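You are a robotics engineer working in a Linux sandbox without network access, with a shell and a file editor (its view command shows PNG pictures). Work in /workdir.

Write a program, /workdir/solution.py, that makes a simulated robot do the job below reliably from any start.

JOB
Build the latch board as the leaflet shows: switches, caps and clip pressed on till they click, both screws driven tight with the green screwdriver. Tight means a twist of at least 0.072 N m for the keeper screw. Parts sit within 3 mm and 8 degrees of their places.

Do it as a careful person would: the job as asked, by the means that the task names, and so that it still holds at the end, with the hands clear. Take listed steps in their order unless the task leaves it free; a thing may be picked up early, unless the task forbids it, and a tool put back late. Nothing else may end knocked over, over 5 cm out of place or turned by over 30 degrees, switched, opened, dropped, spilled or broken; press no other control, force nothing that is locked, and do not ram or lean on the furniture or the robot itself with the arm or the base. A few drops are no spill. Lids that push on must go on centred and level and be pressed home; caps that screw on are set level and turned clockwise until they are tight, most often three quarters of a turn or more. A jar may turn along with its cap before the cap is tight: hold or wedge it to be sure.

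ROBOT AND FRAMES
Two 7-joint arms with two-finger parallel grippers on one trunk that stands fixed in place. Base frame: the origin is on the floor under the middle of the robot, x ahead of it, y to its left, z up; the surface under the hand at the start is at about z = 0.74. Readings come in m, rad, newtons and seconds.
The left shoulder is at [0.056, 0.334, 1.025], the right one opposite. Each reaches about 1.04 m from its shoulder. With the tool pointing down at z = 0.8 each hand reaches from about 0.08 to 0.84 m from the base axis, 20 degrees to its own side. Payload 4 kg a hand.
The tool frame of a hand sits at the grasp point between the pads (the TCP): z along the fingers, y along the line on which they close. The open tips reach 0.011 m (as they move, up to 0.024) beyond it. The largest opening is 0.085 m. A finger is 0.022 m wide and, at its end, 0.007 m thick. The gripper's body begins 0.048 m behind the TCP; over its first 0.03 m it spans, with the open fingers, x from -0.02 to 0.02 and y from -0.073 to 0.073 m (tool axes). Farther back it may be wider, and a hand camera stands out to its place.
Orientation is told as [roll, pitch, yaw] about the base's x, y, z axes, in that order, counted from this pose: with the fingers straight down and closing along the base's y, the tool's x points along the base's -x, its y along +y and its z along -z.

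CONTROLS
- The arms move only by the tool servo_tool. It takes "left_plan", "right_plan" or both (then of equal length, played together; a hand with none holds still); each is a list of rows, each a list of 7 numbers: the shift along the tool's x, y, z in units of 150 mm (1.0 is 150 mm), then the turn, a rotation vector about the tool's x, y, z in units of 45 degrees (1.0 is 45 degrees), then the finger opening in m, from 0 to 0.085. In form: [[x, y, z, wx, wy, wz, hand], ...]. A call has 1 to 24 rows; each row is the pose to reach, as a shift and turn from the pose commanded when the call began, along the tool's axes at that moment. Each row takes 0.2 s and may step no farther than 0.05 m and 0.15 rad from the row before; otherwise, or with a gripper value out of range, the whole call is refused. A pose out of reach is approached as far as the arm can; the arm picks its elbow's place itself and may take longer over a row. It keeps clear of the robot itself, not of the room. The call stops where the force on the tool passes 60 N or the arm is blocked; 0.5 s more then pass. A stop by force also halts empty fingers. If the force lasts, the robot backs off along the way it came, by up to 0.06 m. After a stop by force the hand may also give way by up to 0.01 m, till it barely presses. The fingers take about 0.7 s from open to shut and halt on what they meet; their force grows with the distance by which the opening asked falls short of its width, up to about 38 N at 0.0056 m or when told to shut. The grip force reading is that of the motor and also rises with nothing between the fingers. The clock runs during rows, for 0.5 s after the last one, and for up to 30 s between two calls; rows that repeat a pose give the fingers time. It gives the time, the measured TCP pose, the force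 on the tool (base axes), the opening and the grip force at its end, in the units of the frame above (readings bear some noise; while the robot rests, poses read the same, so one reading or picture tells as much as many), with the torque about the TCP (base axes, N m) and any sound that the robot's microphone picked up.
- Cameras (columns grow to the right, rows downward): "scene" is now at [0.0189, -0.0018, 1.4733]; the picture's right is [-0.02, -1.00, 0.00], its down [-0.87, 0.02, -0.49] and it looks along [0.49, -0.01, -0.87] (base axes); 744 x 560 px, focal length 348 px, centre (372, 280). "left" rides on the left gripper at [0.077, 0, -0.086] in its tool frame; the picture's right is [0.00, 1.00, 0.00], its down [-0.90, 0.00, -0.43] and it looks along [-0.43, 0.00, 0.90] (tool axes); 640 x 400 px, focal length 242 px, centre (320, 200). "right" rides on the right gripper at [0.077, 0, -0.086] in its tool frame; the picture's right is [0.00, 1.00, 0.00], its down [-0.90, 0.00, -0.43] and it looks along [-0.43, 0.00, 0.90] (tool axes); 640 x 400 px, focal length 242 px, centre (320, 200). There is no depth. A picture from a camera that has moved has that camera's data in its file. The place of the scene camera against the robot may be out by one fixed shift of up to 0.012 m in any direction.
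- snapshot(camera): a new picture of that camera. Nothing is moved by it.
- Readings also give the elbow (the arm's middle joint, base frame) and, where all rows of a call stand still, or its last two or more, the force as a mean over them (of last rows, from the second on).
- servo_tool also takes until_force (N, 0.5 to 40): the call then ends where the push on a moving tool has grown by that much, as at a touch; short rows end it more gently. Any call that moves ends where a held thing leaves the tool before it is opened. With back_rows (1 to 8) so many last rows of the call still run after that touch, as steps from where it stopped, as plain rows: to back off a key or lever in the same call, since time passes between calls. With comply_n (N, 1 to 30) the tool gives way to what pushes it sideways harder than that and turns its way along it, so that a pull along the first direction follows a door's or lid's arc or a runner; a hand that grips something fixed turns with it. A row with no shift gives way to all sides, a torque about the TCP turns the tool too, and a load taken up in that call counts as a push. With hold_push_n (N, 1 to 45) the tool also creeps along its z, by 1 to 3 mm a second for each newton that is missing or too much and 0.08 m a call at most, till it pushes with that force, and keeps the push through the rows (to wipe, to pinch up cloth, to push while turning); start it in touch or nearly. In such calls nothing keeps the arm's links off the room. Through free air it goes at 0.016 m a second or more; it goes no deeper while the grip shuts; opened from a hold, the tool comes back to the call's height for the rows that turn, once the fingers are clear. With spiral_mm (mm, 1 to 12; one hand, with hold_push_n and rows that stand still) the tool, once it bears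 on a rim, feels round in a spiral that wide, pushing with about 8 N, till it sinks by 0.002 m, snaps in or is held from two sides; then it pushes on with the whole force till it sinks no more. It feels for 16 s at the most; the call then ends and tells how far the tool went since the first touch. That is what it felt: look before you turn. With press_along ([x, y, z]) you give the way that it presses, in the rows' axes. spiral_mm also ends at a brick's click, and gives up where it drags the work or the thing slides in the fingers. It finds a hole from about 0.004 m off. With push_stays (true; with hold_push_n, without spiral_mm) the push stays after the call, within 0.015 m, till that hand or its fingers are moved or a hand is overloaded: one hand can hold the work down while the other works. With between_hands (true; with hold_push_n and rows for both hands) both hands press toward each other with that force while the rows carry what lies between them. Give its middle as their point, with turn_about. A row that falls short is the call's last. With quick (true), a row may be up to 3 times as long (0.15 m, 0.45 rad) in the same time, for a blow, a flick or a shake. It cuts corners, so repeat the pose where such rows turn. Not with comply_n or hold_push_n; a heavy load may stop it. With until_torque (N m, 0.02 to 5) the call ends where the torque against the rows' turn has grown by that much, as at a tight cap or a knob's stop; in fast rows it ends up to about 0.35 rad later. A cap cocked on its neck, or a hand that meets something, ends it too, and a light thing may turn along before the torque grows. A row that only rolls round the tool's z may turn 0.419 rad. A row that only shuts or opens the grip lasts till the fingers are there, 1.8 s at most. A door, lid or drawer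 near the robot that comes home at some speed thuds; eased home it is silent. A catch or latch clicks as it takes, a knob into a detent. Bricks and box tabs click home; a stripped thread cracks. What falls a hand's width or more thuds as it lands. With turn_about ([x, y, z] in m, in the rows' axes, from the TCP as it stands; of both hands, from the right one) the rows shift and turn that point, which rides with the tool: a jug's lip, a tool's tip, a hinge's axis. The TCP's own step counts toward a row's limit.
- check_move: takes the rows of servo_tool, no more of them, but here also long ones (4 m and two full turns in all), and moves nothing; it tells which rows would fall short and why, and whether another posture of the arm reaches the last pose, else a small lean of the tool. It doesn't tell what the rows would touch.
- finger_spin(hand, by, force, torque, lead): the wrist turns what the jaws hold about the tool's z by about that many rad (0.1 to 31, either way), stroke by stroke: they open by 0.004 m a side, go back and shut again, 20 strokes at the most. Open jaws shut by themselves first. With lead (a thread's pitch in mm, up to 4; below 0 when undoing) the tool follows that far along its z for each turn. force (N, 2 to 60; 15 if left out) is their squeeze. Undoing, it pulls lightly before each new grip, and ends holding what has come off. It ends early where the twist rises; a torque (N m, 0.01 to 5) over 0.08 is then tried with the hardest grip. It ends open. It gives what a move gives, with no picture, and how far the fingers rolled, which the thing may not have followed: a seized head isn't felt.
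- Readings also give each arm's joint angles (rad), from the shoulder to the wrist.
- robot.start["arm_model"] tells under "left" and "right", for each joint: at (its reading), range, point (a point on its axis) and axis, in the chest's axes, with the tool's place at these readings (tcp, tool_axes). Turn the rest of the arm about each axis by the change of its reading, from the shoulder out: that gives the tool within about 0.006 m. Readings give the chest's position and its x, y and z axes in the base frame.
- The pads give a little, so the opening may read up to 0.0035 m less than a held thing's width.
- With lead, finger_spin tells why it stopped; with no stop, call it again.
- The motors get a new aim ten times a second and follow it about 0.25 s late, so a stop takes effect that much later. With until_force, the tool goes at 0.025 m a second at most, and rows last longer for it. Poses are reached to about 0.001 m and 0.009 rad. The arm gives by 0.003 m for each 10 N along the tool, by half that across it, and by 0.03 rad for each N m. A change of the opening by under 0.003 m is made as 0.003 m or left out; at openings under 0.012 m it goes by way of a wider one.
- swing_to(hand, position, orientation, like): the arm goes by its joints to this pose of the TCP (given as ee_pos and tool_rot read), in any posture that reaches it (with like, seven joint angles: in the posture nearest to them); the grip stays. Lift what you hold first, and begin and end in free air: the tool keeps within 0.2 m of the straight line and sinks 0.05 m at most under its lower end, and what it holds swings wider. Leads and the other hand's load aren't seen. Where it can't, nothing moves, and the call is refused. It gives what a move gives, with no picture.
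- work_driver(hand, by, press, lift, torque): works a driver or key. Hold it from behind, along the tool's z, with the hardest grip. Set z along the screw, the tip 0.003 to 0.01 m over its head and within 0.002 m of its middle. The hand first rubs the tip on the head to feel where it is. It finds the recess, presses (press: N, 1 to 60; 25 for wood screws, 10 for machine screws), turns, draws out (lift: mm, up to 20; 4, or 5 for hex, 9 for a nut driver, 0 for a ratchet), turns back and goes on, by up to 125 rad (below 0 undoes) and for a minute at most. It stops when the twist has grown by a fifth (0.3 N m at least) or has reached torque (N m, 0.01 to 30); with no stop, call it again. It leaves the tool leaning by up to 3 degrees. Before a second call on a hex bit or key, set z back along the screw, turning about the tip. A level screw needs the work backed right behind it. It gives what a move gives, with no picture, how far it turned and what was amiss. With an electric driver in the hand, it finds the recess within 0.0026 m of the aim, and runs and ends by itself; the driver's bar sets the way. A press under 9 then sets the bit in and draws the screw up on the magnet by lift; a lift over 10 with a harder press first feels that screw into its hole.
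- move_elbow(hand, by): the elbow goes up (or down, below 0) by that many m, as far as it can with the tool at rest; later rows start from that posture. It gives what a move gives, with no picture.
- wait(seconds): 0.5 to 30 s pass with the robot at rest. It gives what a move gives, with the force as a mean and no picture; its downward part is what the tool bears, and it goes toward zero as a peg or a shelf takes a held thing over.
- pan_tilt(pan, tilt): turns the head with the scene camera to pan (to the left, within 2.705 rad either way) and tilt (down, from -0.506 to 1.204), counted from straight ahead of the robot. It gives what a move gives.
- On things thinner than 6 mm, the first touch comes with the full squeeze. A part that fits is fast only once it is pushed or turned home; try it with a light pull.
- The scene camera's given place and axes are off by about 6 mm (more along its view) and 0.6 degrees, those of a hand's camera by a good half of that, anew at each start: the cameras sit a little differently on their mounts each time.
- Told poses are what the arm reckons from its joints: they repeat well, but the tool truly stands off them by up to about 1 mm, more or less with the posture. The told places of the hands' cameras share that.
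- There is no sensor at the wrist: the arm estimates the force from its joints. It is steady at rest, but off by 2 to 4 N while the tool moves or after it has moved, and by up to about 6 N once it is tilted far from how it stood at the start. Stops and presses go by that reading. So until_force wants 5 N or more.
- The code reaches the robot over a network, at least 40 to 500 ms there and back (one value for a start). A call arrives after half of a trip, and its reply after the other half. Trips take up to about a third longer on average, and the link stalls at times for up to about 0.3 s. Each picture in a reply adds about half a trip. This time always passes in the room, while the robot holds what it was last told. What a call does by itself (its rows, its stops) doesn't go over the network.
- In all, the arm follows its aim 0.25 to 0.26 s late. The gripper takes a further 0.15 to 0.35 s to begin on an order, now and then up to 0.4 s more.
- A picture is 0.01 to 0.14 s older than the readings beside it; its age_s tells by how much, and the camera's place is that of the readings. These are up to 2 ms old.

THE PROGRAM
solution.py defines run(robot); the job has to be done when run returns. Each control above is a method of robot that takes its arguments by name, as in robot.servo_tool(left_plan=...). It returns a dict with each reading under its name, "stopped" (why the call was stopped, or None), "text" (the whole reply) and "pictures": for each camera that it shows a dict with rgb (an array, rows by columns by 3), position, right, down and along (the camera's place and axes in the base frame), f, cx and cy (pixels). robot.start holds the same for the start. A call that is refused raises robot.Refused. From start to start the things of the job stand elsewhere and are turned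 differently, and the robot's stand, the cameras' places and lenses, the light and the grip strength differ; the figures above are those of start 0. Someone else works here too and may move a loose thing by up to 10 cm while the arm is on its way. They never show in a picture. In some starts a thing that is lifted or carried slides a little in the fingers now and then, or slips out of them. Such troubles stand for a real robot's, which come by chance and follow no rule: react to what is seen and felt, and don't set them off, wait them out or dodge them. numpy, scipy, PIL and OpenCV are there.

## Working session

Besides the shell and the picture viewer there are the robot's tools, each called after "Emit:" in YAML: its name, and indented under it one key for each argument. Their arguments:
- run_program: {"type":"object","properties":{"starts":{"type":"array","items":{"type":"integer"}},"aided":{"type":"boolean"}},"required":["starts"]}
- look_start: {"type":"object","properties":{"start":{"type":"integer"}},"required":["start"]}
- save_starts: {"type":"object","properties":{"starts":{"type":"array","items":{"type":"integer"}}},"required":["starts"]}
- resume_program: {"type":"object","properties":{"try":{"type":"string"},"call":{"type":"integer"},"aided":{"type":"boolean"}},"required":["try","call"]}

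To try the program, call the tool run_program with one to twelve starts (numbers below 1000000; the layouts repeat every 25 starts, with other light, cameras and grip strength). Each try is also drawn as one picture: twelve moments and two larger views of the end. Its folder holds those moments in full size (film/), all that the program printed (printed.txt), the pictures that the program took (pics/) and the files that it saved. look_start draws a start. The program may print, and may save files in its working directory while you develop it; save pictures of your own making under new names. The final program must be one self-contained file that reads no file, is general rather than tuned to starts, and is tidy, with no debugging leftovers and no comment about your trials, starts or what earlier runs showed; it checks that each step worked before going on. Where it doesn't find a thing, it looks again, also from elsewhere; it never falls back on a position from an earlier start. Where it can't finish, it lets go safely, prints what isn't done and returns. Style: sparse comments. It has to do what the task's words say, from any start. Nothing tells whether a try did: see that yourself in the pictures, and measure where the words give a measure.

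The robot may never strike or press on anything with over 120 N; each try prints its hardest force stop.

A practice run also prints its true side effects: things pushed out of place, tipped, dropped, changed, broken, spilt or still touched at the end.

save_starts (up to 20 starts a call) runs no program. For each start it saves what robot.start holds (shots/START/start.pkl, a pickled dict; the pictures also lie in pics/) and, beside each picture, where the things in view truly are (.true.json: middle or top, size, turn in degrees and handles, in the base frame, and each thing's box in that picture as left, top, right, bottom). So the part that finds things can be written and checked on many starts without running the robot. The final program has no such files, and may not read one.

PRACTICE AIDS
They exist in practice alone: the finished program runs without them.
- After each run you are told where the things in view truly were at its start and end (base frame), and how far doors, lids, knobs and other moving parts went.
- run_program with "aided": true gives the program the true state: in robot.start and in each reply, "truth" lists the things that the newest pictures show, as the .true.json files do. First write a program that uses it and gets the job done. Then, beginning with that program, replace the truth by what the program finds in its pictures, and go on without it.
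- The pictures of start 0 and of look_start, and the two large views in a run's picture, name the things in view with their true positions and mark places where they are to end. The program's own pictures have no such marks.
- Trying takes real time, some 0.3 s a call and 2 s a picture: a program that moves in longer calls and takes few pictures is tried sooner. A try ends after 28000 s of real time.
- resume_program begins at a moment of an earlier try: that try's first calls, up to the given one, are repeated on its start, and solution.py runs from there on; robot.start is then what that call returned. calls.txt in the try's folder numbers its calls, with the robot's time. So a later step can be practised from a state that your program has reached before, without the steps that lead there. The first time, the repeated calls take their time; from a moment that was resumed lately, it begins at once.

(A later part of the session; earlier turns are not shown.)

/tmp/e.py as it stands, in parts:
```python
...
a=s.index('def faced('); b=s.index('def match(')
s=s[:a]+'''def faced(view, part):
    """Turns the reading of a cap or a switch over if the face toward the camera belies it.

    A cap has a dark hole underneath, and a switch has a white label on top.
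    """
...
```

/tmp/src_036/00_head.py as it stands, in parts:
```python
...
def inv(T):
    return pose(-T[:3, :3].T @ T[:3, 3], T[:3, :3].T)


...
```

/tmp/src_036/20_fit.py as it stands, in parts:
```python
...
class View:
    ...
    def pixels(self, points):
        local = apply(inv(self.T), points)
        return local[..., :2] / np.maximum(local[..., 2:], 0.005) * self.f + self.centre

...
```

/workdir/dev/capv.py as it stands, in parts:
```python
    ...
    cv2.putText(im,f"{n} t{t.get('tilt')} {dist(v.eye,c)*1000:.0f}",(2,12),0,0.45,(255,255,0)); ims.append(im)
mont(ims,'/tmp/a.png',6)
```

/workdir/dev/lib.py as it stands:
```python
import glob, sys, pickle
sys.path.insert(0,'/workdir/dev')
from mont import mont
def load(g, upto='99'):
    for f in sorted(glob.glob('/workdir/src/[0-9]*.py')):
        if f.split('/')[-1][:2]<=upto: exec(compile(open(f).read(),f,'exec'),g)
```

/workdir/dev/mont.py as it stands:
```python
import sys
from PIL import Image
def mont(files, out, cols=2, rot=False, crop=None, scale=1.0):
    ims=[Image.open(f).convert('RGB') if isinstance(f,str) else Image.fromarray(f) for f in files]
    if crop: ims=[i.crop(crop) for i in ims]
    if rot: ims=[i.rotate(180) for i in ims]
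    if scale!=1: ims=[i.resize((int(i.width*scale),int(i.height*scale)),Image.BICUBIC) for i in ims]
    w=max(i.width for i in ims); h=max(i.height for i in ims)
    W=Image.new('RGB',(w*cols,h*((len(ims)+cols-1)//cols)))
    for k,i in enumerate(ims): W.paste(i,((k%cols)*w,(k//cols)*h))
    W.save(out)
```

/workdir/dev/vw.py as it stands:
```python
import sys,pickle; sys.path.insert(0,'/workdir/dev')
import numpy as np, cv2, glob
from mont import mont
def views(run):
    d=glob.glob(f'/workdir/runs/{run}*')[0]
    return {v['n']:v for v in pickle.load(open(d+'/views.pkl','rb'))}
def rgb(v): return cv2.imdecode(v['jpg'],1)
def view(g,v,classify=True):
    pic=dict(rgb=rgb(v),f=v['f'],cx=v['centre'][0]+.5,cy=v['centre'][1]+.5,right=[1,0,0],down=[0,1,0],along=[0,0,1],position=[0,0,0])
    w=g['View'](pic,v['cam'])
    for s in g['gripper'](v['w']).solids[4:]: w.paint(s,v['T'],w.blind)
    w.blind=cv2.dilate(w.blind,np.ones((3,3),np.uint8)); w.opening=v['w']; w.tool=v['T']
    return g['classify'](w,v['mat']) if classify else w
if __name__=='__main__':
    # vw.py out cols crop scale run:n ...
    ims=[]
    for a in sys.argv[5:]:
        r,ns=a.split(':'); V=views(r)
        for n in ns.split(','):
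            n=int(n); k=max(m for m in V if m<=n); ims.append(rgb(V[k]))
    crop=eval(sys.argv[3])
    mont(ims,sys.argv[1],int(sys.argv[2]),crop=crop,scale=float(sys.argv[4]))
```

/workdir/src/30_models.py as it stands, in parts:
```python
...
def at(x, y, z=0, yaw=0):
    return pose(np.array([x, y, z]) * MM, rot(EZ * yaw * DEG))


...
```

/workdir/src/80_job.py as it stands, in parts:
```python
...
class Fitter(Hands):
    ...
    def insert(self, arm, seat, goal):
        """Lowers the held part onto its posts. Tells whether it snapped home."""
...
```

```bash
cd /workdir; python - <<'E'
import sys; sys.path.insert(0,'dev')
from lib import *; load(globals())
from vw import *
V=views('041_start22'); ims=[]
for n in sorted(V):
    if n<281: continue
    v=V[n]; w=view(globals(),v,False); P=v['board']@at(84,-22,5)
    c=w.pixels(P[:3,3]); d=np.linalg.norm(P[:3,3]-w.eye); z=(inv(w.T)@P)[2,3]
    if z>0 and 20<c[0]<620 and 20<c[1]<380 and d<0.36:
        R=int(242*0.03/z)+2; im=cv2.getRectSubPix(rgb(v),(2*R,2*R),tuple(map(float,c))); im=cv2.resize(im,(160,160),interpolation=cv2.INTER_CUBIC)
        cv2.putText(im,str(n),(2,14),0,0.5,(255,0,0),1); ims.append(im)
print(len(ims)); mont(ims[:50],'/tmp/a.png',10)
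E
awk '/install  <keeper bar/{f=1} f{print}' runs/041_start22/log.txt | grep -vE "measure_board|inspect|line_up" | cut -c1-190 | head -130
```

```text
46
 295    553  install  <keeper bar 0,30>
 295    553   take  keeper bar ..
 295    553    = find (<keeper bar r0 [ 554.  -158.8] yaw88 s0.98>)
 295    553    = plan <T R w12/24 lean0 roll0 st0.0 ->-1 g[ 0.   0.  21.3]>
 297    557    = approach <keeper bar r0 [ 553.4 -158.7] yaw88 s1.01>
 297    557    pick  <keeper bar r0 [ 553.4 -158.7] yaw88 s1.01> <T R w12/24 lean0 roll0 st0.0 ->-1 g[ 0.   0.  21.3]>
 299    562     . r 6 {'until_force': 6} [ 553.1 -158.7  763.7] F [-1.1  0.5 -0.2] Mz0.04 w24.8 stopped in row 6 (right hand): FORCE
 301    564   = take <T R w12/24 lean0 roll0 st0.0 ->-1 g[ 0.   0.  21.3]>
 301    564   insert  R <keeper bar 0,30> [672.3 -79.7 761. ][  0.1  -0.1 -90. ]
 304    571    = measure_hold pic304 ok True d[-0.1 -0.  -0.3] r[ 0.   0.4 -0. ]
 306    574    . r 3 {'until_force': 6} [672.6 -79.7 786.1] F [-2.7  0.7  1.5] Mz0.20 w12.4 
 306    574   = insert False
 309    578    = find_bar pic309 [-0.1  0.2  0.7][0.  0.2 0.1] 0.84
 309    578   = verify pic309 [0.2 0.1 0.7] r[ 0.2 -0.   0.1]
 309    578  install  <screw -94,30>
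 309    578   align_bar  <keeper bar 0,30>
 311    582    = find_bar pic311 [-0.   0.2  0.4][-0.   0.1  0.1] 0.88
 311    582   take  screw ..
 311    582    = find (<screw r0 [ 791.9 -183.1] yaw36 s0.88> <screw r0 [ 671.8 -275.7] yaw-47 s0.95>)
 311    582    = plan <T R w8/20 lean14 roll0 st0.2 ->0 g[-7.   0.  21.5]>
 313    587    = approach <screw r0 [ 791.7 -182.9] yaw32 s0.89>
 313    587    pick  <screw r0 [ 791.7 -182.9] yaw32 s0.89> <T R w8/20 lean14 roll0 st0.1 ->0 g[-7.   0.  21.5]>
 315    592     . r 6 {'until_force': 6} [ 799.6 -177.5  766. ] F [-4.1  1.8  1.7] Mz-0.02 w19.6 
 317    595    lay_down  R [465.3   0.  744.3][-116.9    0.   136.9] 0
 319    603     . r 6 {'until_force': 6} [461.3   0.4 766. ] F [-1.6  1.2 -1.5] Mz0.26 w8.8 stopped in row 6 (right hand): FORCE
 322    607    = find (<screw r0 [471.1  -0. ] yaw180 s0.89> <screw r0 [ 671.8 -275.7] yaw-47 s0.95>)
 322    607    = plan <T L w8/20 lean1 roll0 st0.0 ->-1 g[-6.5  0.  20.9]>
 326    616    = approach <screw r0 [472.3   0.3] yaw-176 s0.86>
 326    616    pick  <screw r0 [472.3   0.3] yaw-176 s0.86> <T L w8/20 lean1 roll0 st0.0 ->-1 g[-6.5  0.  20.9]>
 328    620     . l 6 {'until_force': 6} [457.4  -0.9 764.5] F [ 0.8  1.2 -0.3] Mz0.12 w20.4 stopped in row 6 (left hand): FORCE
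 330    623   = take <T L w8/20 lean1 roll0 st0.0 ->-1 g[-6.5  0.  20.9]>
 330    623   insert  L <screw -94,30> [672.1  13.7 773.8][  0.1  -0.1 -90.1]
 332    628    . l 0 {'hand': 'left', 'by': 0.04616864114074414} [571.9  16.8 821.5] F [ 4.   2.7 -1.4] Mz-0.32 w9.2 
 334    631    = measure_hold pic334 ok True d[-0.3 -0.2 -0. ] r[-0.  -0.1 -0.5]
 334    631    thread_bar  L <screw -94,30> pic334 [671.6  33.4 786.2][ 76.  -77.   64.8]
 336    635     . l 5 {'until_force': 5} [671.   33.8 791.9] F [ 5.7  4.  -1.1] Mz-0.52 w9.2 
 337    636    = thread_bar [671.6  33.4 786.2][ 76.  -77.   64.8]
 338    638    . l 5 {'until_force': 6} [671.4  33.4 788.9] F [4.2 3.7 4. ] Mz-0.52 w9.2 
 339    647    . l 3 {'hold_push_n': 5, 'spiral_mm': 3} [673.4  32.5 785.5] F [ 5.6  3.9 -1.9] Mz-0.67 w8.8 the left tool went since the first touch: [0.0019, -0.0008, -0.0033] | stopped in 
 339    647   = insert False
 342    650   = verify pic342 [0. 0. 0.] r[0. 0. 0.]
 342    650  install  <screw 94,30>
 342    650   align_bar  <keeper bar 0,30>
 343    652     . l 0 {'hand': 'left', 'by': 0.02279752731759543} [673.6  32.2 820.5] F [ 5.4  4.2 -2. ] Mz-0.60 w14.8 
 350    664    = find_bar pic350 [-0.3  0.8  0. ][0.  0.3 0.2] 0.88
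 350    664   take  screw ..
 350    664    = find (<screw r0 [ 671.8 -275.7] yaw-47 s0.95>)
 350    664    = plan <T R w8/20 lean1 roll0 st0.0 ->-1 g[-6.5  0.  20.9]>
 352    671    = approach <screw r0 [ 671.  -275.3] yaw-42 s0.88>
 352    671    pick  <screw r0 [ 671.  -275.3] yaw-42 s0.88> <T R w8/20 lean1 roll0 st0.0 ->-1 g[-6.5  0.  20.9]>
 354    675     . r 6 {'until_force': 6} [ 682.  -285.5  764. ] F [-1.6 -0.2 -0.1] Mz0.20 w20.4 stopped in row 6 (right hand): FORCE
 356    679   = take <T R w8/20 lean1 roll0 st0.0 ->-1 g[-6.5  0.  20.9]>
 356    679   insert  R <screw 94,30> [ 673.1 -175.   773.7][ 0.1  0.1 90. ]
 358    684    = measure_hold pic358 ok True d[ 0.3  0.1 -0. ] r[-0.  -0.  -0.1]
 358    684    thread_bar  R <screw 94,30> pic358 [ 673.  -194.1  785.5][-76.8 -76.4 -64. ]
 360    688     . r 5 {'until_force': 5} [ 674.2 -193.5  789.9] F [-1.9 -4.8 -1.5] Mz-0.14 w8.8 
 361    690    = thread_bar [ 673.  -194.1  785.5][-76.8 -76.4 -64. ]
 362    691    . r 5 {'until_force': 6} [ 673.  -193.4  785.4] F [-2.2 -2.2  0.4] Mz0.07 w8.8 
 363    699    . r 3 {'hold_push_n': 5, 'spiral_mm': 3} [ 673.  -193.4  785.4] F [-1.4 -3.2 -2.9] Mz-0.10 w8.8 the right tool went since the first touch: [0.0, 0.0, -0.0001] | stopped in row
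 363    699   = insert False
 366    702   = verify pic366 [0. 0. 0.] r[0. 0. 0.]
 366    702  = find (<screwdriver r0 [ 400.8 -217.4] yaw120 s0.89>)
 366    702  lose  <screwdriver r0 [ 400.8 -217.4] yaw120 s0.89>
 366    702   search  screwdriver [ 400.8 -217.4  752.5] (0.26 0.2 0.26)
 367    705     . r 0 {'hand': 'right', 'by': 0.09522389174535173} [ 672.9 -193.4  820.1] F [-1.2 -4.6 -3.9] Mz0.04 w14.8 
 371    716   = search True
 371    716  = find (<screwdriver r0 [ 401.1 -216.8] yaw120 s0.83>)
 371    716  drive  <screw -94,30>
 371    716   fetch_driver  R
 371    716    take  screwdriver ([500.   0. 860.][-35.2  35.2  84.9]) L
 371    716     = find (<screwdriver r0 [ 401.1 -216.8] yaw120 s0.83>)
 371    716     = plan <T L w25/37 lean9 roll0 st0.8 ->-1 g[ 0.   0.  13.2]>
 373    722     = approach <screwdriver r0 [ 401.1 -217. ] yaw120 s0.79>
 373    722     pick  <screwdriver r0 [ 401.1 -217. ] yaw120 s0.79> <T L w25/37 lean9 roll0 st0.8 ->-1 g[ 0.   0.  13.2]>
 375    728      . l 5 {'until_force': 6} [ 406.5 -226.2  764.5] F [ 2.4  0.5 -0.1] Mz0.08 w37.2 stopped in row 5 (left hand): FORCE
 377    730    = take <T L w25/37 lean9 roll0 st0.8 ->-1 g[ 0.   0.  13.2]>
 378    730    = measure_hold pic378 ok True d[-1.8 -0.   1.4] r[-0.  -0.6 -0.2]
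 378    730    hand_over  L
 384    749     = measure_driver found None tip [111.2  -0.7   6.5] d[-0.6 -0.3  1.9] r[ 0.  -0.5 -0.1]
 385    754     . r 18 {'until_force': 10} [501.3 -34.8 893.2] F [-1.3 -0.7 -3.6] Mz-0.20 w54.8 
 385    754     seize  R 8
 387    758     = seize [0. 0. 0.][0. 0. 0.]
 391    762     = measure_driver found None tip [ -1.9  -3.2 158.7] d[-0.7 -3.3  3.6] r[ 1.  -0.1  0. ]
 397    772     = centre_bit [ -1.4  -3.9 158.9] -> [ -1.6  -3.8 160.1]
 397    772     = centre_bit [ -1.6  -3.8 160.1] -> [ -1.6  -3.7 160.1]
 397    772    = true_up found None tip [ -1.6  -3.7 160.1] d[ 0.3 -0.6  1.3] r[0.2 0.  0. ]
 409    798   = riding None
 409    798   = head_lean [ 0. -0.  0.]
 413    805   . r 7 {'until_force': 5} [661.5  10.3 933.9] F [-1.9  0.6 -1.8] Mz0.16 w29.2 stopped in row 7 (right hand): FORCE
 413    805   = sunk 0.00413
 414    811    . r 24 {'hold_push_n': 10, 'until_torque': 0.3} [665.8   5.1 933.1] F [-2.1  0.   8.6] Mz-0.08 w29.2 
 415    815    . r 11 {'hold_push_n': 10, 'until_torque': 0.3} [661.7   6.5 932.9] F [-2.9 -1.   9.6] Mz0.07 w29.2 
 415    815   = twirl False
 415    815   = sunk 0.0049
 422    830   . r 7 {'until_force': 5} [661.    9.7 933.1] F [-1.   0.1 -1.3] Mz0.00 w28.8 stopped in row 7 (right hand): FORCE
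 422    830   = sunk 0.00457
 423    836    . r 24 {'hold_push_n': 10, 'until_torque': 0.3} [664.7   4.7 932.3] F [-4.1  1.1  9.7] Mz0.14 w28.8 
 424    839    . r 11 {'hold_push_n': 10, 'until_torque': 0.3} [661.4   5.5 932. ] F [-3.6 -2.8  8.6] Mz-0.06 w28.8 
 424    839   = twirl False
 424    839   = sunk 0.00541
 431    853   . r 7 {'until_force': 5} [660.4  10.3 932.2] F [-1.1  0.8  2.4] Mz0.08 w28.8 
 431    853   = sunk 0.00524
 432    859    . r 24 {'hold_push_n': 10, 'until_torque': 0.3} [664.7   6.9 931.7] F [-4.  -0.5  9.6] Mz0.00 w28.8 
 433    863    . r 11 {'hold_push_n': 10, 'until_torque': 0.3} [661.5   6.9 931.4] F [-4.5 -0.5  8.6] Mz0.04 w28.8 
 433    863   = twirl False
 433    863   = sunk 0.00593
 440    877   . r 7 {'until_force': 5} [661.8  10.2 931.6] F [-1.2  0.2 -0.9] Mz0.03 w28.8 stopped in row 7 (right hand): FORCE
 440    877   = sunk 0.00597
 441    883    . r 24 {'hold_push_n': 10, 'until_torque': 0.3} [665.6   6.2 931.3] F [-2.8  0.2  8.4] Mz0.05 w28.8 
 442    886    . r 11 {'hold_push_n': 10, 'until_torque': 0.3} [662.7   6.8 931.1] F [-4.1 -1.5 11. ] Mz-0.01 w28.8 
 442    886   = twirl False
 442    886   = sunk 0.00634
 449    900   . r 7 {'until_force': 5} [660.7   9.9 931. ] F [-0.4 -0.1 -0.8] Mz0.09 w28.8 stopped in row 7 (right hand): FORCE
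 449    900   = sunk 0.00635
 450    906    . r 24 {'hold_push_n': 10, 'until_torque': 0.3} [664.1   7.2 930.7] F [-3.3 -1.6  9.3] Mz0.02 w28.8 
 451    910    . r 11 {'hold_push_n': 10, 'until_torque': 0.3} [662.    6.5 930.4] F [-3.9 -0.5  8.1] Mz0.01 w28.8 
 451    910   = twirl False
 451    910   = sunk 0.00681
 458    924   . r 7 {'until_force': 5} [661.5   9.1 930.5] F [-2.2  0.2 -1.6] Mz0.02 w28.8 stopped in row 7 (right hand): FORCE
 458    924   = sunk 0.00692
 459    930    . r 24 {'hold_push_n': 10, 'until_torque': 0.3} [664.9   7.2 930.1] F [-3.  -1.6  7.4] Mz0.19 w28.8 
 460    933    . r 11 {'hold_push_n': 10, 'until_torque': 0.3} [662.    6.4 929.8] F [-4.  -1.7  8.9] Mz0.09 w28.8 
 460    933   = twirl False
 460    933   = sunk 0.00748
 467    948   . r 8 {'until_force': 5} [661.6   9.  929.9] F [-0.5  0.7 -1.7] Mz0.17 w28.8 stopped in row 8 (right hand): FORCE
 467    948   = sunk 0.00773
 468    953    . r 24 {'hold_push_n': 10, 'until_torque': 0.3} [664.7   8.2 929.4] F [-1.9 -0.9  9.6] Mz-0.05 w28.8 
 469    958    . r 11 {'hold_push_n': 10, 'until_torque': 0.3} [662.9   6.5 929.1] F [-4.4 -1.9  8.1] Mz0.13 w28.8 
 469    958   = twirl False
 469    958   = sunk 0.0085
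```

View /tmp/a.png

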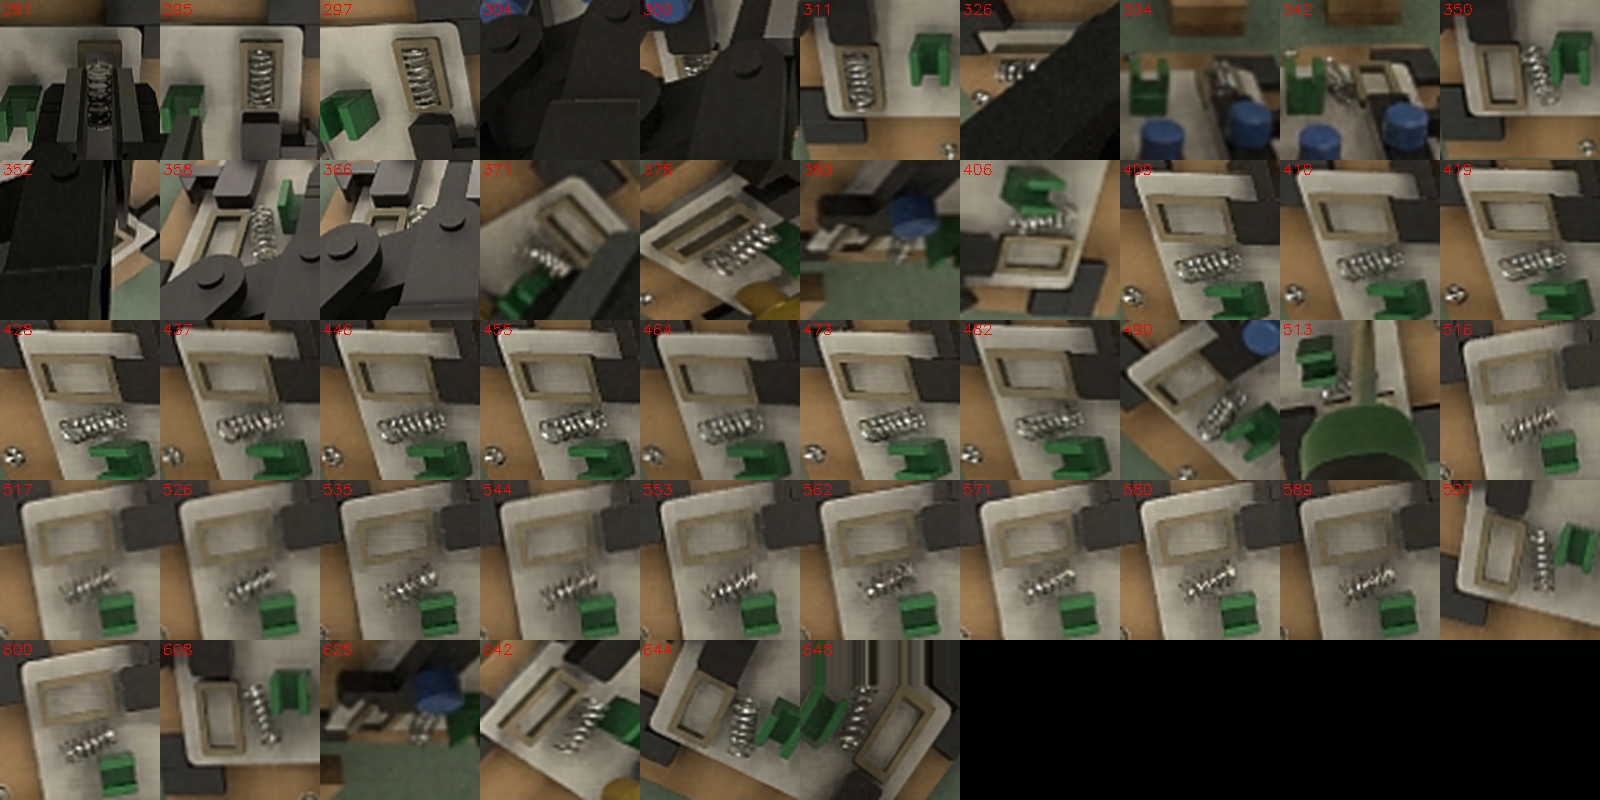

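```bash
cd /workdir; awk '/= find \(<screwdriver/{f=1} f{print}' runs/041_start21/log.txt | grep -vE "measure_board|inspect|line_up" | cut -c1-200 | head -75
```

```text
 362    644  = find (<screwdriver r0 [ 437.  -227.6] yaw82 s0.89> <screwdriver r0 [ 429.  -325.4] yaw-93 s0.68>)
 362    644  lose  <screwdriver r0 [ 437.  -227.6] yaw82 s0.89>
 362    644   search  screwdriver [ 437.  -227.6  752.5] (0.26 0.2 0.26)
 363    647     . r 0 {'hand': 'right', 'by': 0.07576550343959199} [ 670.8 -137.4  818.2] F [-2.8 -1.3 -0.6] Mz-0.40 w14.7 
 368    659   = search True
 368    659  = find (<screwdriver r0 [ 436.8 -225.9] yaw82 s0.93> <screwdriver r0 [ 429.  -325.4] yaw-93 s0.68>)
 368    659  drive  <screw -94,30>
 368    659   fetch_driver  R
 368    659    take  screwdriver ([500.   0. 860.][-35.2  35.2  84.9]) L
 368    659     = find (<screwdriver r0 [ 436.8 -225.9] yaw82 s0.93> <screwdriver r0 [ 429.  -325.4] yaw-93 s0.68>)
 368    659     = plan None
 368    659     = plan None
 368    659     lose  <screwdriver r0 [ 436.8 -225.9] yaw82 s0.93>
 368    659      search  screwdriver [ 436.8 -225.9  752.5] (0.26 0.2 0.26)
 370    665      = search True
 370    665     = find (<screwdriver r0 [ 437.2 -226. ] yaw82 s0.93> <screwdriver r0 [ 429.  -325.4] yaw-93 s0.68>)
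 370    665     = plan None
 370    665     = plan None
 370    665     shove  <screwdriver r0 [ 437.2 -226. ] yaw82 s0.93> ([500.   0. 860.][-35.2  35.2  84.9])
 370    665      = plan <T R w32/37 lean47 roll12 st0.9 ->0 g[-5.   0.  11.6]>
 372    678      . l 6 {'until_force': 6} [ 504.7 -187.5  764.5] F [ 0.5 -0.6 -0.7] Mz0.16 w0.0 
 373    680      . l 10 {'until_force': 12} [ 465.4 -209.5  765.5] F [ 0.8 -1.   0.6] Mz0.03 w0.0 
 374    682      lose  <screwdriver r0 [ 398.2 -248.5] yaw82 s0.93>
 374    682       search  screwdriver [ 398.2 -248.5  752.5] (0.26 0.2 0.26)
 377    691       = search True
 377    691     = find (<screwdriver r0 [ 437.2 -226.3] yaw81 s0.89> <screwdriver r0 [ 429.  -325.4] yaw-93 s0.68>)
 377    691     = plan None
 377    691     = plan None
 377    691     shove  <screwdriver r0 [ 437.2 -226.3] yaw81 s0.89> ([500.   0. 860.][-35.2  35.2  84.9])
 377    691      = plan <T R w32/40 lean47 roll12 st0.9 ->0 g[-5.   0.  11.6]>
 380    706      . l 7 {'until_force': 6} [ 505.4 -187.5  765.7] F [ 1.6 -0.6  0.5] Mz0.11 w0.0 
 381    709      . l 10 {'until_force': 12} [ 465.9 -210.1  765.6] F [ 1.6 -2.   0.2] Mz0.04 w0.0 
 382    710      lose  <screwdriver r0 [ 398.3 -248.8] yaw81 s0.89>
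 382    710       search  screwdriver [ 398.3 -248.8  752.5] (0.26 0.2 0.26)
 385    717       = search True
 385    717     = find (<screwdriver r0 [ 437.5 -226.2] yaw81 s0.89> <screwdriver r0 [ 429.  -325.4] yaw-93 s0.68>)
 385    717     = plan None
 385    717     = plan None
 385    717     shove  <screwdriver r0 [ 437.5 -226.2] yaw81 s0.89> ([500.   0. 860.][-35.2  35.2  84.9])
 385    717      = plan <T R w32/40 lean47 roll12 st0.9 ->0 g[-5.   0.  11.6]>
 388    732      . l 7 {'until_force': 6} [ 504.6 -187.2  765.7] F [ 0.6 -0.2 -0.2] Mz0.00 w0.0 
 389    735      . l 10 {'until_force': 12} [ 466.7 -210.9  765.1] F [ 0.3 -0.9 -0.3] Mz0.06 w0.0 
 390    736      lose  <screwdriver r0 [ 398.5 -248.7] yaw81 s0.89>
 390    736       search  screwdriver [ 398.5 -248.7  752.5] (0.26 0.2 0.26)
 393    743       = search True
 393    743     = find (<screwdriver r0 [ 437.5 -226.2] yaw81 s0.89> <screwdriver r0 [ 429.  -325.4] yaw-93 s0.68>)
 393    743     = plan None
 393    743     = plan None
 393    743     shove  <screwdriver r0 [ 437.5 -226.2] yaw81 s0.89> ([500.   0. 860.][-35.2  35.2  84.9])
 393    743      = plan <T R w32/40 lean47 roll12 st0.9 ->0 g[-5.   0.  11.6]>
 396    759      . l 7 {'until_force': 6} [ 505.  -187.5  765.1] F [ 0.7 -1.3  0.4] Mz0.04 w0.0 
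 397    761      . l 10 {'until_force': 12} [ 466.4 -209.8  766.1] F [ 0.6  0.  -0.5] Mz0.01 w0.0 
 398    762      lose  <screwdriver r0 [ 398.5 -248.7] yaw81 s0.89>
 398    762       search  screwdriver [ 398.5 -248.7  752.5] (0.26 0.2 0.26)
 401    770       = search True
 401    770     = find (<screwdriver r0 [ 437.4 -226.3] yaw81 s0.89> <screwdriver r0 [ 429.  -325.4] yaw-93 s0.68>)
 401    770     = plan None
 401    770     = plan None
 401    770     shove  <screwdriver r0 [ 437.4 -226.3] yaw81 s0.89> ([500.   0. 860.][-35.2  35.2  84.9])
 401    770      = plan <T R w32/40 lean47 roll12 st0.9 ->0 g[-5.   0.  11.6]>
 404    785      . l 5 {'until_force': 6} [ 505.2 -187.9  765.5] F [-0.1  0.6 -0.2] Mz0.14 w0.0 
 405    787      . l 10 {'until_force': 12} [ 465.8 -210.1  765. ] F [ 1.4 -0.6  0.5] Mz0.00 w0.0 
 406    788      lose  <screwdriver r0 [ 398.4 -248.8] yaw81 s0.89>
 406    788       search  screwdriver [ 398.4 -248.8  752.5] (0.26 0.2 0.26)
 409    796       = search True
 409    796     = find (<screwdriver r0 [ 437.2 -226.2] yaw81 s0.89> <screwdriver r0 [ 429.  -325.4] yaw-93 s0.68>)
 409    796     = plan None
 409    796     = plan None
 409    796     shove  <screwdriver r0 [ 437.2 -226.2] yaw81 s0.89> ([500.   0. 860.][-35.2  35.2  84.9])
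 409    796      = plan <T R w32/40 lean47 roll12 st0.9 ->0 g[-5.   0.  11.6]>
 412    811      . l 6 {'until_force': 6} [ 505.3 -187.   764.5] F [ 0.2 -0.4 -0.5] Mz-0.03 w0.0 
 413    813      . l 10 {'until_force': 12} [ 466.3 -210.2  766.4] F [-1.  -1.8 -1.4] Mz0.19 w0.0 
 414    814      lose  <screwdriver r0 [ 398.3 -248.7] yaw81 s0.89>
 414    814       search  screwdriver [ 398.3 -248.7  752.5] (0.26 0.2 0.26)
 417    822       = search True
```

```bash
cd /workdir; awk '/= find \(<screwdriver/{f=1} f{print}' runs/041_start18/log.txt | grep -vE "measure_board|inspect|!! (hand_over|fetch_driver)" | cut -c1-200 | head -150
```

```text
 398    936  = find (<screwdriver r0 [ 405.8 -342.3] yaw74 s0.87>)
 398    936  lose  <screwdriver r0 [ 405.8 -342.3] yaw74 s0.87>
 398    936   search  screwdriver [ 405.8 -342.3  752.5] (0.26 0.2 0.26)
 399    940     . r 0 {'hand': 'right', 'by': 0.06018886884306928} [ 621.5 -243.4  818. ] F [-0.2 -2.3 -1.1] Mz0.35 w14.8 
 401    944   = search True
 401    944  = find (<screwdriver r0 [ 404.9 -342.4] yaw74 s0.86>)
 401    944  drive  <screw -94,30>
 401    944   fetch_driver  R
 401    944    take  screwdriver ([500.   0. 860.][-35.2  35.2  84.9]) L
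 401    944     = find (<screwdriver r0 [ 404.9 -342.4] yaw74 s0.86>)
 401    944     = plan <T R w25/37 lean14 roll0 st0.0 ->0 g[ 0.5  0.  13.8]>
 403    949     = approach <screwdriver r0 [ 406.1 -342.1] yaw73 s0.83>
 403    949     pick  <screwdriver r0 [ 406.1 -342.1] yaw73 s0.83> <T R w25/37 lean14 roll0 st0.0 ->0 g[ 0.5  0.  13.8]>
 405    955      . r 6 {'until_force': 6} [ 404.2 -350.6  764.8] F [ 0.  -1.3  2.9] Mz0.13 w36.9 stopped in row 6 (right hand): FORCE
 408    958     = measure_hold pic408 ok True d[-1.9  0.2  1.5] r[ 0.  -0.5  0.1]
 408    958     lay_down  R [425.9 123.  752.9][0. 4. 0.] 0
 410    966      . r 6 {'until_force': 6} [426.2 123.5 766.3] F [0.7 0.2 1.5] Mz0.20 w27.2 stopped in row 6 (right hand): FORCE
 413    971     = find (<screwdriver r0 [432.1 123. ] yaw0 s0.83>)
 413    971     = plan <T L w25/37 lean9 roll0 st0.0 ->-1 g[ 0.   0.  13.2]>
 417    984     = approach <screwdriver r0 [435.1 123.8] yaw-0 s0.81>
 417    984     pick  <screwdriver r0 [435.1 123.8] yaw-0 s0.81> <T L w25/37 lean9 roll0 st0.0 ->-1 g[ 0.   0.  13.2]>
 419    990      . l 6 {'until_force': 6} [424.4 123.6 763.9] F [-0.1 -0.6  1.6] Mz0.29 w37.6 stopped in row 6 (left hand): FORCE
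 421    994    = take <T L w25/37 lean9 roll0 st0.0 ->-1 g[ 0.   0.  13.2]>
 422    994    = measure_hold pic422 ok True d[0.2 0.2 0.4] r[ 0.1 -0.1  0.4]
 422    994    hand_over  L
 426   1005     = measure_driver found None tip [113.9   0.6   1.2] d[-0.5 -0.3 -2.3] r[ 0.   0.9 -0.1]
 427   1011     . r 18 {'until_force': 10} [500.3 -33.8 892.7] F [ 0.1 -2.5  0.8] Mz0.33 w55.3 
 427   1011     seize  R 8
 429   1015     = seize [0. 0. 0.][0. 0. 0.]
 431   1020     . l 5  [499.5  69.3 875. ] F [-1.   1.4 -0.7] Mz0.54 w54.7 stopped in row 5 (right hand): the held thing left the tool
 433   1020     !! measure_driver Trouble the screwdriver does not show where the hand should hold it
 433   1020  !! drive Trouble the screwdriver does not show where the hand should hold it
 433   1020  recover  the screwdriver does not show where the hand should hold it
 433   1020  drive  <screw -94,30>
 433   1020   fetch_driver  R
 446   1053    !! true_up Trouble the screwdriver does not show where the hand should hold it
 446   1053  !! drive Trouble the screwdriver does not show where the hand should hold it
 446   1053  recover  the screwdriver does not show where the hand should hold it
 446   1053  drive  <screw -94,30>
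 446   1053   fetch_driver  R
 459   1090    !! true_up Trouble the screwdriver does not show where the hand should hold it
 459   1090  !! drive Trouble the screwdriver does not show where the hand should hold it
 459   1090  recover  the screwdriver does not show where the hand should hold it
 459   1090  drive  <screw -94,30>
 459   1090   fetch_driver  R
 463   1103    . r 24  [500.5 -33.8 899.3] F [ 0.2  0.1 -0.6] Mz0.23 w0.0 stopped in row 9 (right hand): the held thing left the tool
 463   1103  !! drive Dropped the screwdriver slipped out
 463   1103  recover  the screwdriver slipped out
 463   1103   retrieve  screwdriver [500.8   4.6 740. ]
 463   1103    search  screwdriver [500.8   4.6 740. ] (0.26 0.2)
 467   1116    = search True
 467   1116   = retrieve True
 467   1116  drive  <screw -94,30>
 467   1116   fetch_driver  R
 467   1116    take  screwdriver ([500.   0. 860.][-35.2  35.2  84.9]) L
 467   1116     = find (<screwdriver r0 [476.4  50. ] yaw81 s0.80>)
 467   1116     = plan <T L w25/37 lean9 roll0 st0.3 ->-1 g[ 0.   0.  13.2]>
 470   1126     = approach <screwdriver r0 [475.9  50.6] yaw82 s0.76>
 470   1126     pick  <screwdriver r0 [475.9  50.6] yaw82 s0.76> <T L w25/37 lean9 roll0 st0.3 ->-1 g[ 0.   0.  13.2]>
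 472   1132      . l 5 {'until_force': 6} [474.4  39.8 763.9] F [-2.5  0.5  4.4] Mz0.35 w37.2 
 474   1136    = take <T L w25/37 lean9 roll0 st0.3 ->-1 g[ 0.   0.  13.2]>
 475   1136    = measure_hold pic475 ok True d[-1.9  0.2  1.7] r[ 0.  -0.9 -0. ]
 475   1136    hand_over  L
 479   1145     = measure_driver found None tip [112.3   0.3   2.6] d[ 0.3  0.2 -2.5] r[-0.   0.9  0. ]
 480   1152     . r 17 {'until_force': 10} [501.8 -32.3 892.5] F [ 2.  -0.1 -1.3] Mz0.60 w55.3 
 480   1152     seize  R 8
 494   1179     = seize [0. 0. 0.][  0.   0. -90.]
 498   1183     = measure_driver found None tip [  2.1  -0.8 158.3] d[ 1.8 -0.5  3.2] r[ 0.   1.3 -0. ]
 504   1196     = centre_bit [  0.9  -1.4 158. ] -> [  0.4  -1.3 158.3]
 504   1196     = centre_bit [  0.4  -1.3 158.3] -> [  0.4  -1.3 158.4]
 504   1196    = true_up found None tip [  0.4  -1.3 158.4] d[-1.7 -0.5  0.1] r[ 0.3 -1.1 -0. ]
 512   1220   = riding None
 512   1220   = head_lean [0. 0. 0.]
 513   1220   = line_up tip [  0.4  -0.7 158.4] head [623.2 -35.4 777.8]
 516   1229   . r 6 {'until_force': 5} [624.  -35.1 928.3] F [ 1.5 -0.1  0.3] Mz0.19 w29.3 
 517   1231    . r 5 {'until_force': 10} [624.4 -38.  930.9] F [ 1.6  1.4 -1.5] Mz0.03 w29.3 
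 518   1233   !! sunk Trouble the screwdriver slid off the screw
 518   1233  !! drive Trouble the screwdriver slid off the screw
 518   1233  recover  the screwdriver slid off the screw
 518   1233  drive  <screw -94,30>
 518   1233   fetch_driver  R
 529   1260     = centre_bit [  0.1  -1.4 158.3] -> [  0.4  -0.8 157.8]
 529   1260     = centre_bit [  0.4  -0.8 157.8] -> [  0.4  -0.8 157.7]
 529   1260    = true_up found None tip [  0.4  -0.8 157.7] d[-0.  -0.1 -0.7] r[-0.1 -0.5 -0. ]
 537   1284   = riding None
 537   1284   = head_lean [0. 0. 0.]
 538   1284   = line_up tip [  0.4  -0.3 157.7] head [622.8 -35.4 778. ]
 541   1293   . r 7 {'until_force': 5} [623.2 -34.9 925.6] F [ 0.9  0.6 -0.4] Mz0.38 w29.3 
 542   1295    . r 5 {'until_force': 10} [622.8 -32.2 928.5] F [ 0.8 -0.1 -1.7] Mz0.05 w29.3 
 543   1297   !! sunk Trouble the screwdriver slid off the screw
 543   1297  !! drive Trouble the screwdriver slid off the screw
 543   1297  recover  the screwdriver slid off the screw
 543   1297  drive  <screw -94,30>
 543   1297   fetch_driver  R
 554   1324     = centre_bit [ -0.4  -0.5 157.9] -> [ -0.   -0.1 158.7]
 554   1324     = centre_bit [ -0.   -0.1 158.7] -> [ -0.   -0.  158.7]
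 554   1324    = true_up found None tip [ -0.   -0.  158.7] d[-0.4  0.3  1.1] r[-0.   0.4  0. ]
 562   1349   = riding None
 562   1349   = head_lean [0. 0. 0.]
 563   1349   = line_up tip [ -0.   -0.  158.7] head [622.7 -35.2 777.9]
 566   1359   . r 7 {'until_force': 5} [622.5 -35.  926.5] F [1.3 0.1 1.1] Mz0.17 w29.3 
 567   1361    . r 5 {'until_force': 10} [623.5 -31.9 929.1] F [ 1.1 -1.9 -1.9] Mz0.01 w29.3 
 568   1363   !! sunk Trouble the screwdriver slid off the screw
 568   1363  !! drive Trouble the screwdriver slid off the screw
 568   1363  recover  the screwdriver slid off the screw
 568   1363  drive  <screw -94,30>
 568   1363   fetch_driver  R
 579   1390     = centre_bit [  0.1  -1.1 158.1] -> [  0.7  -0.4 158.8]
 579   1390     = centre_bit [  0.7  -0.4 158.8] -> [  0.7  -0.4 158.8]
 579   1390    = true_up found None tip [  0.7  -0.4 158.8] d[ 0.8 -0.4  0.1] r[0.1 0.2 0. ]
 588   1416   = riding None
 588   1416   = head_lean [0. 0. 0.]
 589   1416   = line_up tip [  0.7  -0.1 158.8] head [622.6 -35.3 778.2]
 592   1426   . r 8 {'until_force': 5} [623.1 -35.  924.4] F [ 2.  -1.  -0.3] Mz0.30 w29.3 
 593   1428    . r 5 {'until_force': 10} [621.  -37.5 928.1] F [ 1.2  0.1 -1.5] Mz-0.05 w29.3 
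 594   1430   !! sunk Trouble the screwdriver slid off the screw
 594   1430  !! drive Trouble the screwdriver slid off the screw
 594   1430  recover  the screwdriver slid off the screw
 594   1430  drive  <screw -94,30>
 594   1430   fetch_driver  R
 605   1458     = centre_bit [  0.5  -1.5 157.8] -> [  0.6  -0.9 158.5]
 605   1458     = centre_bit [  0.6  -0.9 158.5] -> [  0.6  -0.9 158.5]
 605   1458    = true_up found None tip [  0.6  -0.9 158.5] d[-0.2 -0.8 -0.3] r[ 0.4 -0.1 -0. ]
 613   1482   = riding None
 613   1482   = head_lean [-0. -0. -0.]
 614   1482   = line_up tip [  0.6  -0.2 158.5] head [622.9 -35.3 778.2]
 617   1492   . r 8 {'until_force': 5} [623.4 -35.1 923.7] F [ 0.9 -0.4  0.8] Mz0.26 w29.3 
 618   1494    . r 5 {'until_force': 10} [620.1 -35.1 926.9] F [ 1.4  1.1 -1.2] Mz0.07 w29.3 
 619   1496   !! sunk Trouble the screwdriver slid off the screw
 619   1496  !! drive Trouble the screwdriver slid off the screw
 619   1496  recover  the screwdriver slid off the screw
 619   1496  drive  <screw -94,30>
 619   1496   fetch_driver  R
 630   1524     = centre_bit [  0.6  -0.8 158.2] -> [  0.5  -0.3 158.7]
 630   1524     = centre_bit [  0.5  -0.3 158.7] -> [  0.5  -0.3 158.7]
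 630   1524    = true_up found None tip [  0.5  -0.3 158.7] d[-0.1 -0.   0.2] r[0. 0. 0.]
 639   1550   = riding None
 639   1550   = head_lean [-0. -0. -0.]
 640   1550   = line_up tip [  0.5  -0.1 158.7] head [622.9 -35.1 778. ]
 643   1559   . r 9 {'until_force': 5} [623.7 -35.3 923.1] F [1.3 0.5 0.9] Mz0.20 w28.9 
 644   1561    . r 5 {'until_force': 10} [624.9 -38.4 926.6] F [ 1.   1.3 -1.2] Mz0.11 w28.9 
 645   1564   !! sunk Trouble the screwdriver slid off the screw
 645   1564  !! drive Trouble the screwdriver slid off the screw
 645   1564  recover  the screwdriver slid off the screw
 645   1564  drive  <screw -94,30>
 645   1564   fetch_driver  R
 656   1592     = centre_bit [ 11.3  -0.9 156.2] -> [ 12.3  -0.2 156.5]
 656   1592     = centre_bit [ 12.3  -0.2 156.5] -> [ 12.3  -0.2 156.6]
 656   1592    = true_up found None tip [ 12.3  -0.2 156.6] d[11.8 -0.1 -2.1] r[-0.1  4.2  0. ]
 656   1592    hand_over  R
```

```bash
cd /workdir; awk '/install  <keeper bar/{f=1} /= find \(<screwdriver/{f=0} f{print}' runs/041_start18/log.txt | grep -vE "measure_board|inspect" | cut -c1-250; python - <<'E'
import sys; sys.path.insert(0,'dev')
from lib import *; load(globals())
from vw import *
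V=views('041_start18'); ims=[]
for n in sorted(V):
    if n<340 or n>600: continue
    v=V[n]; w=view(globals(),v,False); P=v['board']@at(-94,30,20)
    c=w.pixels(P[:3,3]); d=np.linalg.norm(P[:3,3]-w.eye); z=(inv(w.T)@P)[2,3]
    if z>0 and 20<c[0]<620 and 20<c[1]<380 and d<0.36:
        R=int(242*0.03/z)+2; im=cv2.getRectSubPix(rgb(v),(2*R,2*R),tuple(map(float,c))); im=cv2.resize(im,(260,260),interpolation=cv2.INTER_CUBIC)
        cv2.putText(im,str(n),(2,14),0,0.5,(255,0,0),1); ims.append(im)
print(len(ims)); mont(ims[:18],'/tmp/a.png',6)
E
```

```text
 330    749  install  <keeper bar 0,30>
 330    749   take  keeper bar ..
 330    749    = find (<keeper bar r0 [ 720.7 -284.7] yaw-101 s0.94>)
 330    749    = plan <T R w12/24 lean0 roll0 st0.0 ->-1 g[ 0.   0.  21.3]>
 333    759    = approach <keeper bar r0 [ 720.3 -284.4] yaw-101 s1.05>
 333    759    pick  <keeper bar r0 [ 720.3 -284.4] yaw-101 s1.05> <T R w12/24 lean0 roll0 st0.0 ->-1 g[ 0.   0.  21.3]>
 335    764     . r 6 {'until_force': 6} [ 720.3 -284.7  764. ] F [-0.5 -1.8  5.8] Mz0.19 w25.3 
 337    767   = take <T R w12/24 lean0 roll0 st0.0 ->-1 g[ 0.   0.  21.3]>
 337    767   insert  R <keeper bar 0,30> [ 623.8 -129.5  761.3][  0.1  -0.1 -89.9]
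 339    770    = measure_hold pic339 ok True d[ 0.  -0.  -0.2] r[0.  0.2 0. ]
 341    774    . r 3 {'until_force': 6} [ 624.7 -129.8  785.6] F [ 1.  -0.3  4.2] Mz0.09 w12.3 
 341    774   = insert False
 344    777    = find_bar pic344 [-0.3  1.1  0.6][-0.   0.2 -0. ] 0.77
 344    777   = verify pic344 [1.1 0.3 0.6] r[ 0.2  0.  -0. ]
 344    777  install  <screw -94,30>
 344    777   align_bar  <keeper bar 0,30>
 346    782    = find_bar pic346 [-0.1  1.1  0.1][-0.   0.1  0. ] 0.82
 346    782   take  screw ..
 346    782    = find (<screw r0 [ 649.2 -349.4] yaw-103 s0.95> <screw r0 [ 608.8 -409.2] yaw-15 s0.94>)
 346    782    = plan <T R w8/20 lean6 roll0 st0.0 ->-1 g[-6.5  0.  22.4]>
 349    792    = approach <screw r0 [ 648.7 -348.2] yaw-103 s0.84>
 349    792    pick  <screw r0 [ 648.7 -348.2] yaw-103 s0.84> <T R w8/20 lean6 roll0 st0.0 ->-1 g[-6.5  0.  22.4]>
 351    797     . r 6 {'until_force': 6} [ 644.8 -364.3  765.4] F [1.1 0.3 1.4] Mz0.19 w19.9 stopped in row 6 (right hand): FORCE
 353    801   = take <T R w8/20 lean6 roll0 st0.0 ->-1 g[-6.5  0.  22.4]>
 353    801   insert  R <screw -94,30> [622.6 -36.1 774. ][  0.1  -0.1 -45. ]
 355    805    = measure_hold pic355 ok True d[ 1.   0.5 -2.9] r[0.  0.2 0.2]
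 355    805    thread_bar  R <screw -94,30> pic355 [610.5 -21.9 786.3][115.4 -47.6  88.5]
 357    810     . r 5 {'until_force': 5} [612.5 -21.6 798.5] F [ 0.4 -0.2  1.1] Mz0.22 w8.7 stopped in row 4 (right hand): FORCE
 359    813     . r 5 {'until_force': 5} [613.1 -22.  798.7] F [ 1.5  0.6 -0.1] Mz0.02 w8.7 stopped in row 4 (right hand): FORCE
 361    817     . r 5 {'until_force': 5} [610.3 -20.7 791.7] F [ 0.9 -0.8  0.3] Mz0.34 w8.7 
 362    818    = thread_bar [609.6 -21.  786.3][115.4 -47.6  88.5]
 363    820    . r 5 {'until_force': 6} [609.3 -20.6 789.9] F [ 1.  -1.6 -1.2] Mz0.31 w8.4 stopped in row 5 (right hand): FORCE
 364    838    . r 3 {'hold_push_n': 5, 'spiral_mm': 3} [608.5 -19.7 785.4] F [ 0.9 -3.5  4.3] Mz0.28 w8.4 the right tool went since the first touch: [-0.001, 0.0003, -0.0034]
 364    838   = insert False
 367    842   = verify pic367 NONE
 371    856   = verify pic371 [0. 0. 0.] r[0. 0. 0.]
 371    856  install  <screw 94,30>
 371    856   align_bar  <keeper bar 0,30>
 374    867    = find_bar pic374 [-0.   4.   0.5][ 1.1 -0.  -4. ] 0.78
 374    867    drag_bar  R [ 627.5 -129.9  785.5][131.  122.2   1.1] [ 624.  -129.9  785. ][127.2 127.2  -0.1]
 376    874     . r 12 {'until_force': 6} [ 627.  -130.2  785.8] F [-0.3 -0.2  1.9] Mz0.10 w24.3 
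 378    880     . r 9 {'until_force': 10} [ 624.7 -130.1  785.3] F [ 1.2 -0.5  0.6] Mz0.15 w12.3 
 382    887    = find_bar pic382 [-0.   1.9  0.6][-2.3  0.1  0.1] 0.81
 382    887   take  screw ..
 382    887    = find (<screw r0 [ 608.1 -408.2] yaw-19 s0.89>)
 382    887    = plan <T R w8/20 lean1 roll0 st0.0 ->-1 g[-6.5  0.  20.9]>
 384    892    = approach <screw r0 [ 607.9 -408.2] yaw-17 s0.92>
 384    892    pick  <screw r0 [ 607.9 -408.2] yaw-17 s0.92> <T R w8/20 lean1 roll0 st0.0 ->-1 g[-6.5  0.  20.9]>
 386    898     . r 6 {'until_force': 6} [ 622.1 -413.1  764.4] F [ 0.9 -0.1  1.7] Mz0.13 w20.3 stopped in row 6 (right hand): FORCE
 388    902   = take <T R w8/20 lean1 roll0 st0.0 ->-1 g[-6.5  0.  20.9]>
 388    902   insert  R <screw 94,30> [ 622.4 -223.8  773.9][ 0.1  0.1 89.9]
 390    907    = measure_hold pic390 ok True d[0.6 0.  0. ] r[ 0.   0.1 -0. ]
 390    907    thread_bar  R <screw 94,30> pic390 [ 622.5 -243.4  785.2][-76.8 -76.6 -64.1]
 392    912     . r 5 {'until_force': 5} [ 625.5 -243.4  790.9] F [-0.6 -1.3  0.5] Mz0.48 w8.7 
 393    913    = thread_bar [ 622.5 -243.4  785.2][-76.8 -76.6 -64.1]
 394    915    . r 5 {'until_force': 6} [ 622.7 -242.8  785.7] F [-0.3 -1.9  4.8] Mz0.53 w8.7 
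 395    933    . r 3 {'hold_push_n': 5, 'spiral_mm': 3} [ 621.3 -242.7  785.5] F [-0.4 -0.5  4.3] Mz0.32 w8.7 the right tool went since the first touch: [-0.0014, 0.0002, -0.0002]
 395    933   = insert False
 398    936   = verify pic398 [0. 0. 0.] r[0. 0. 0.]
45
```

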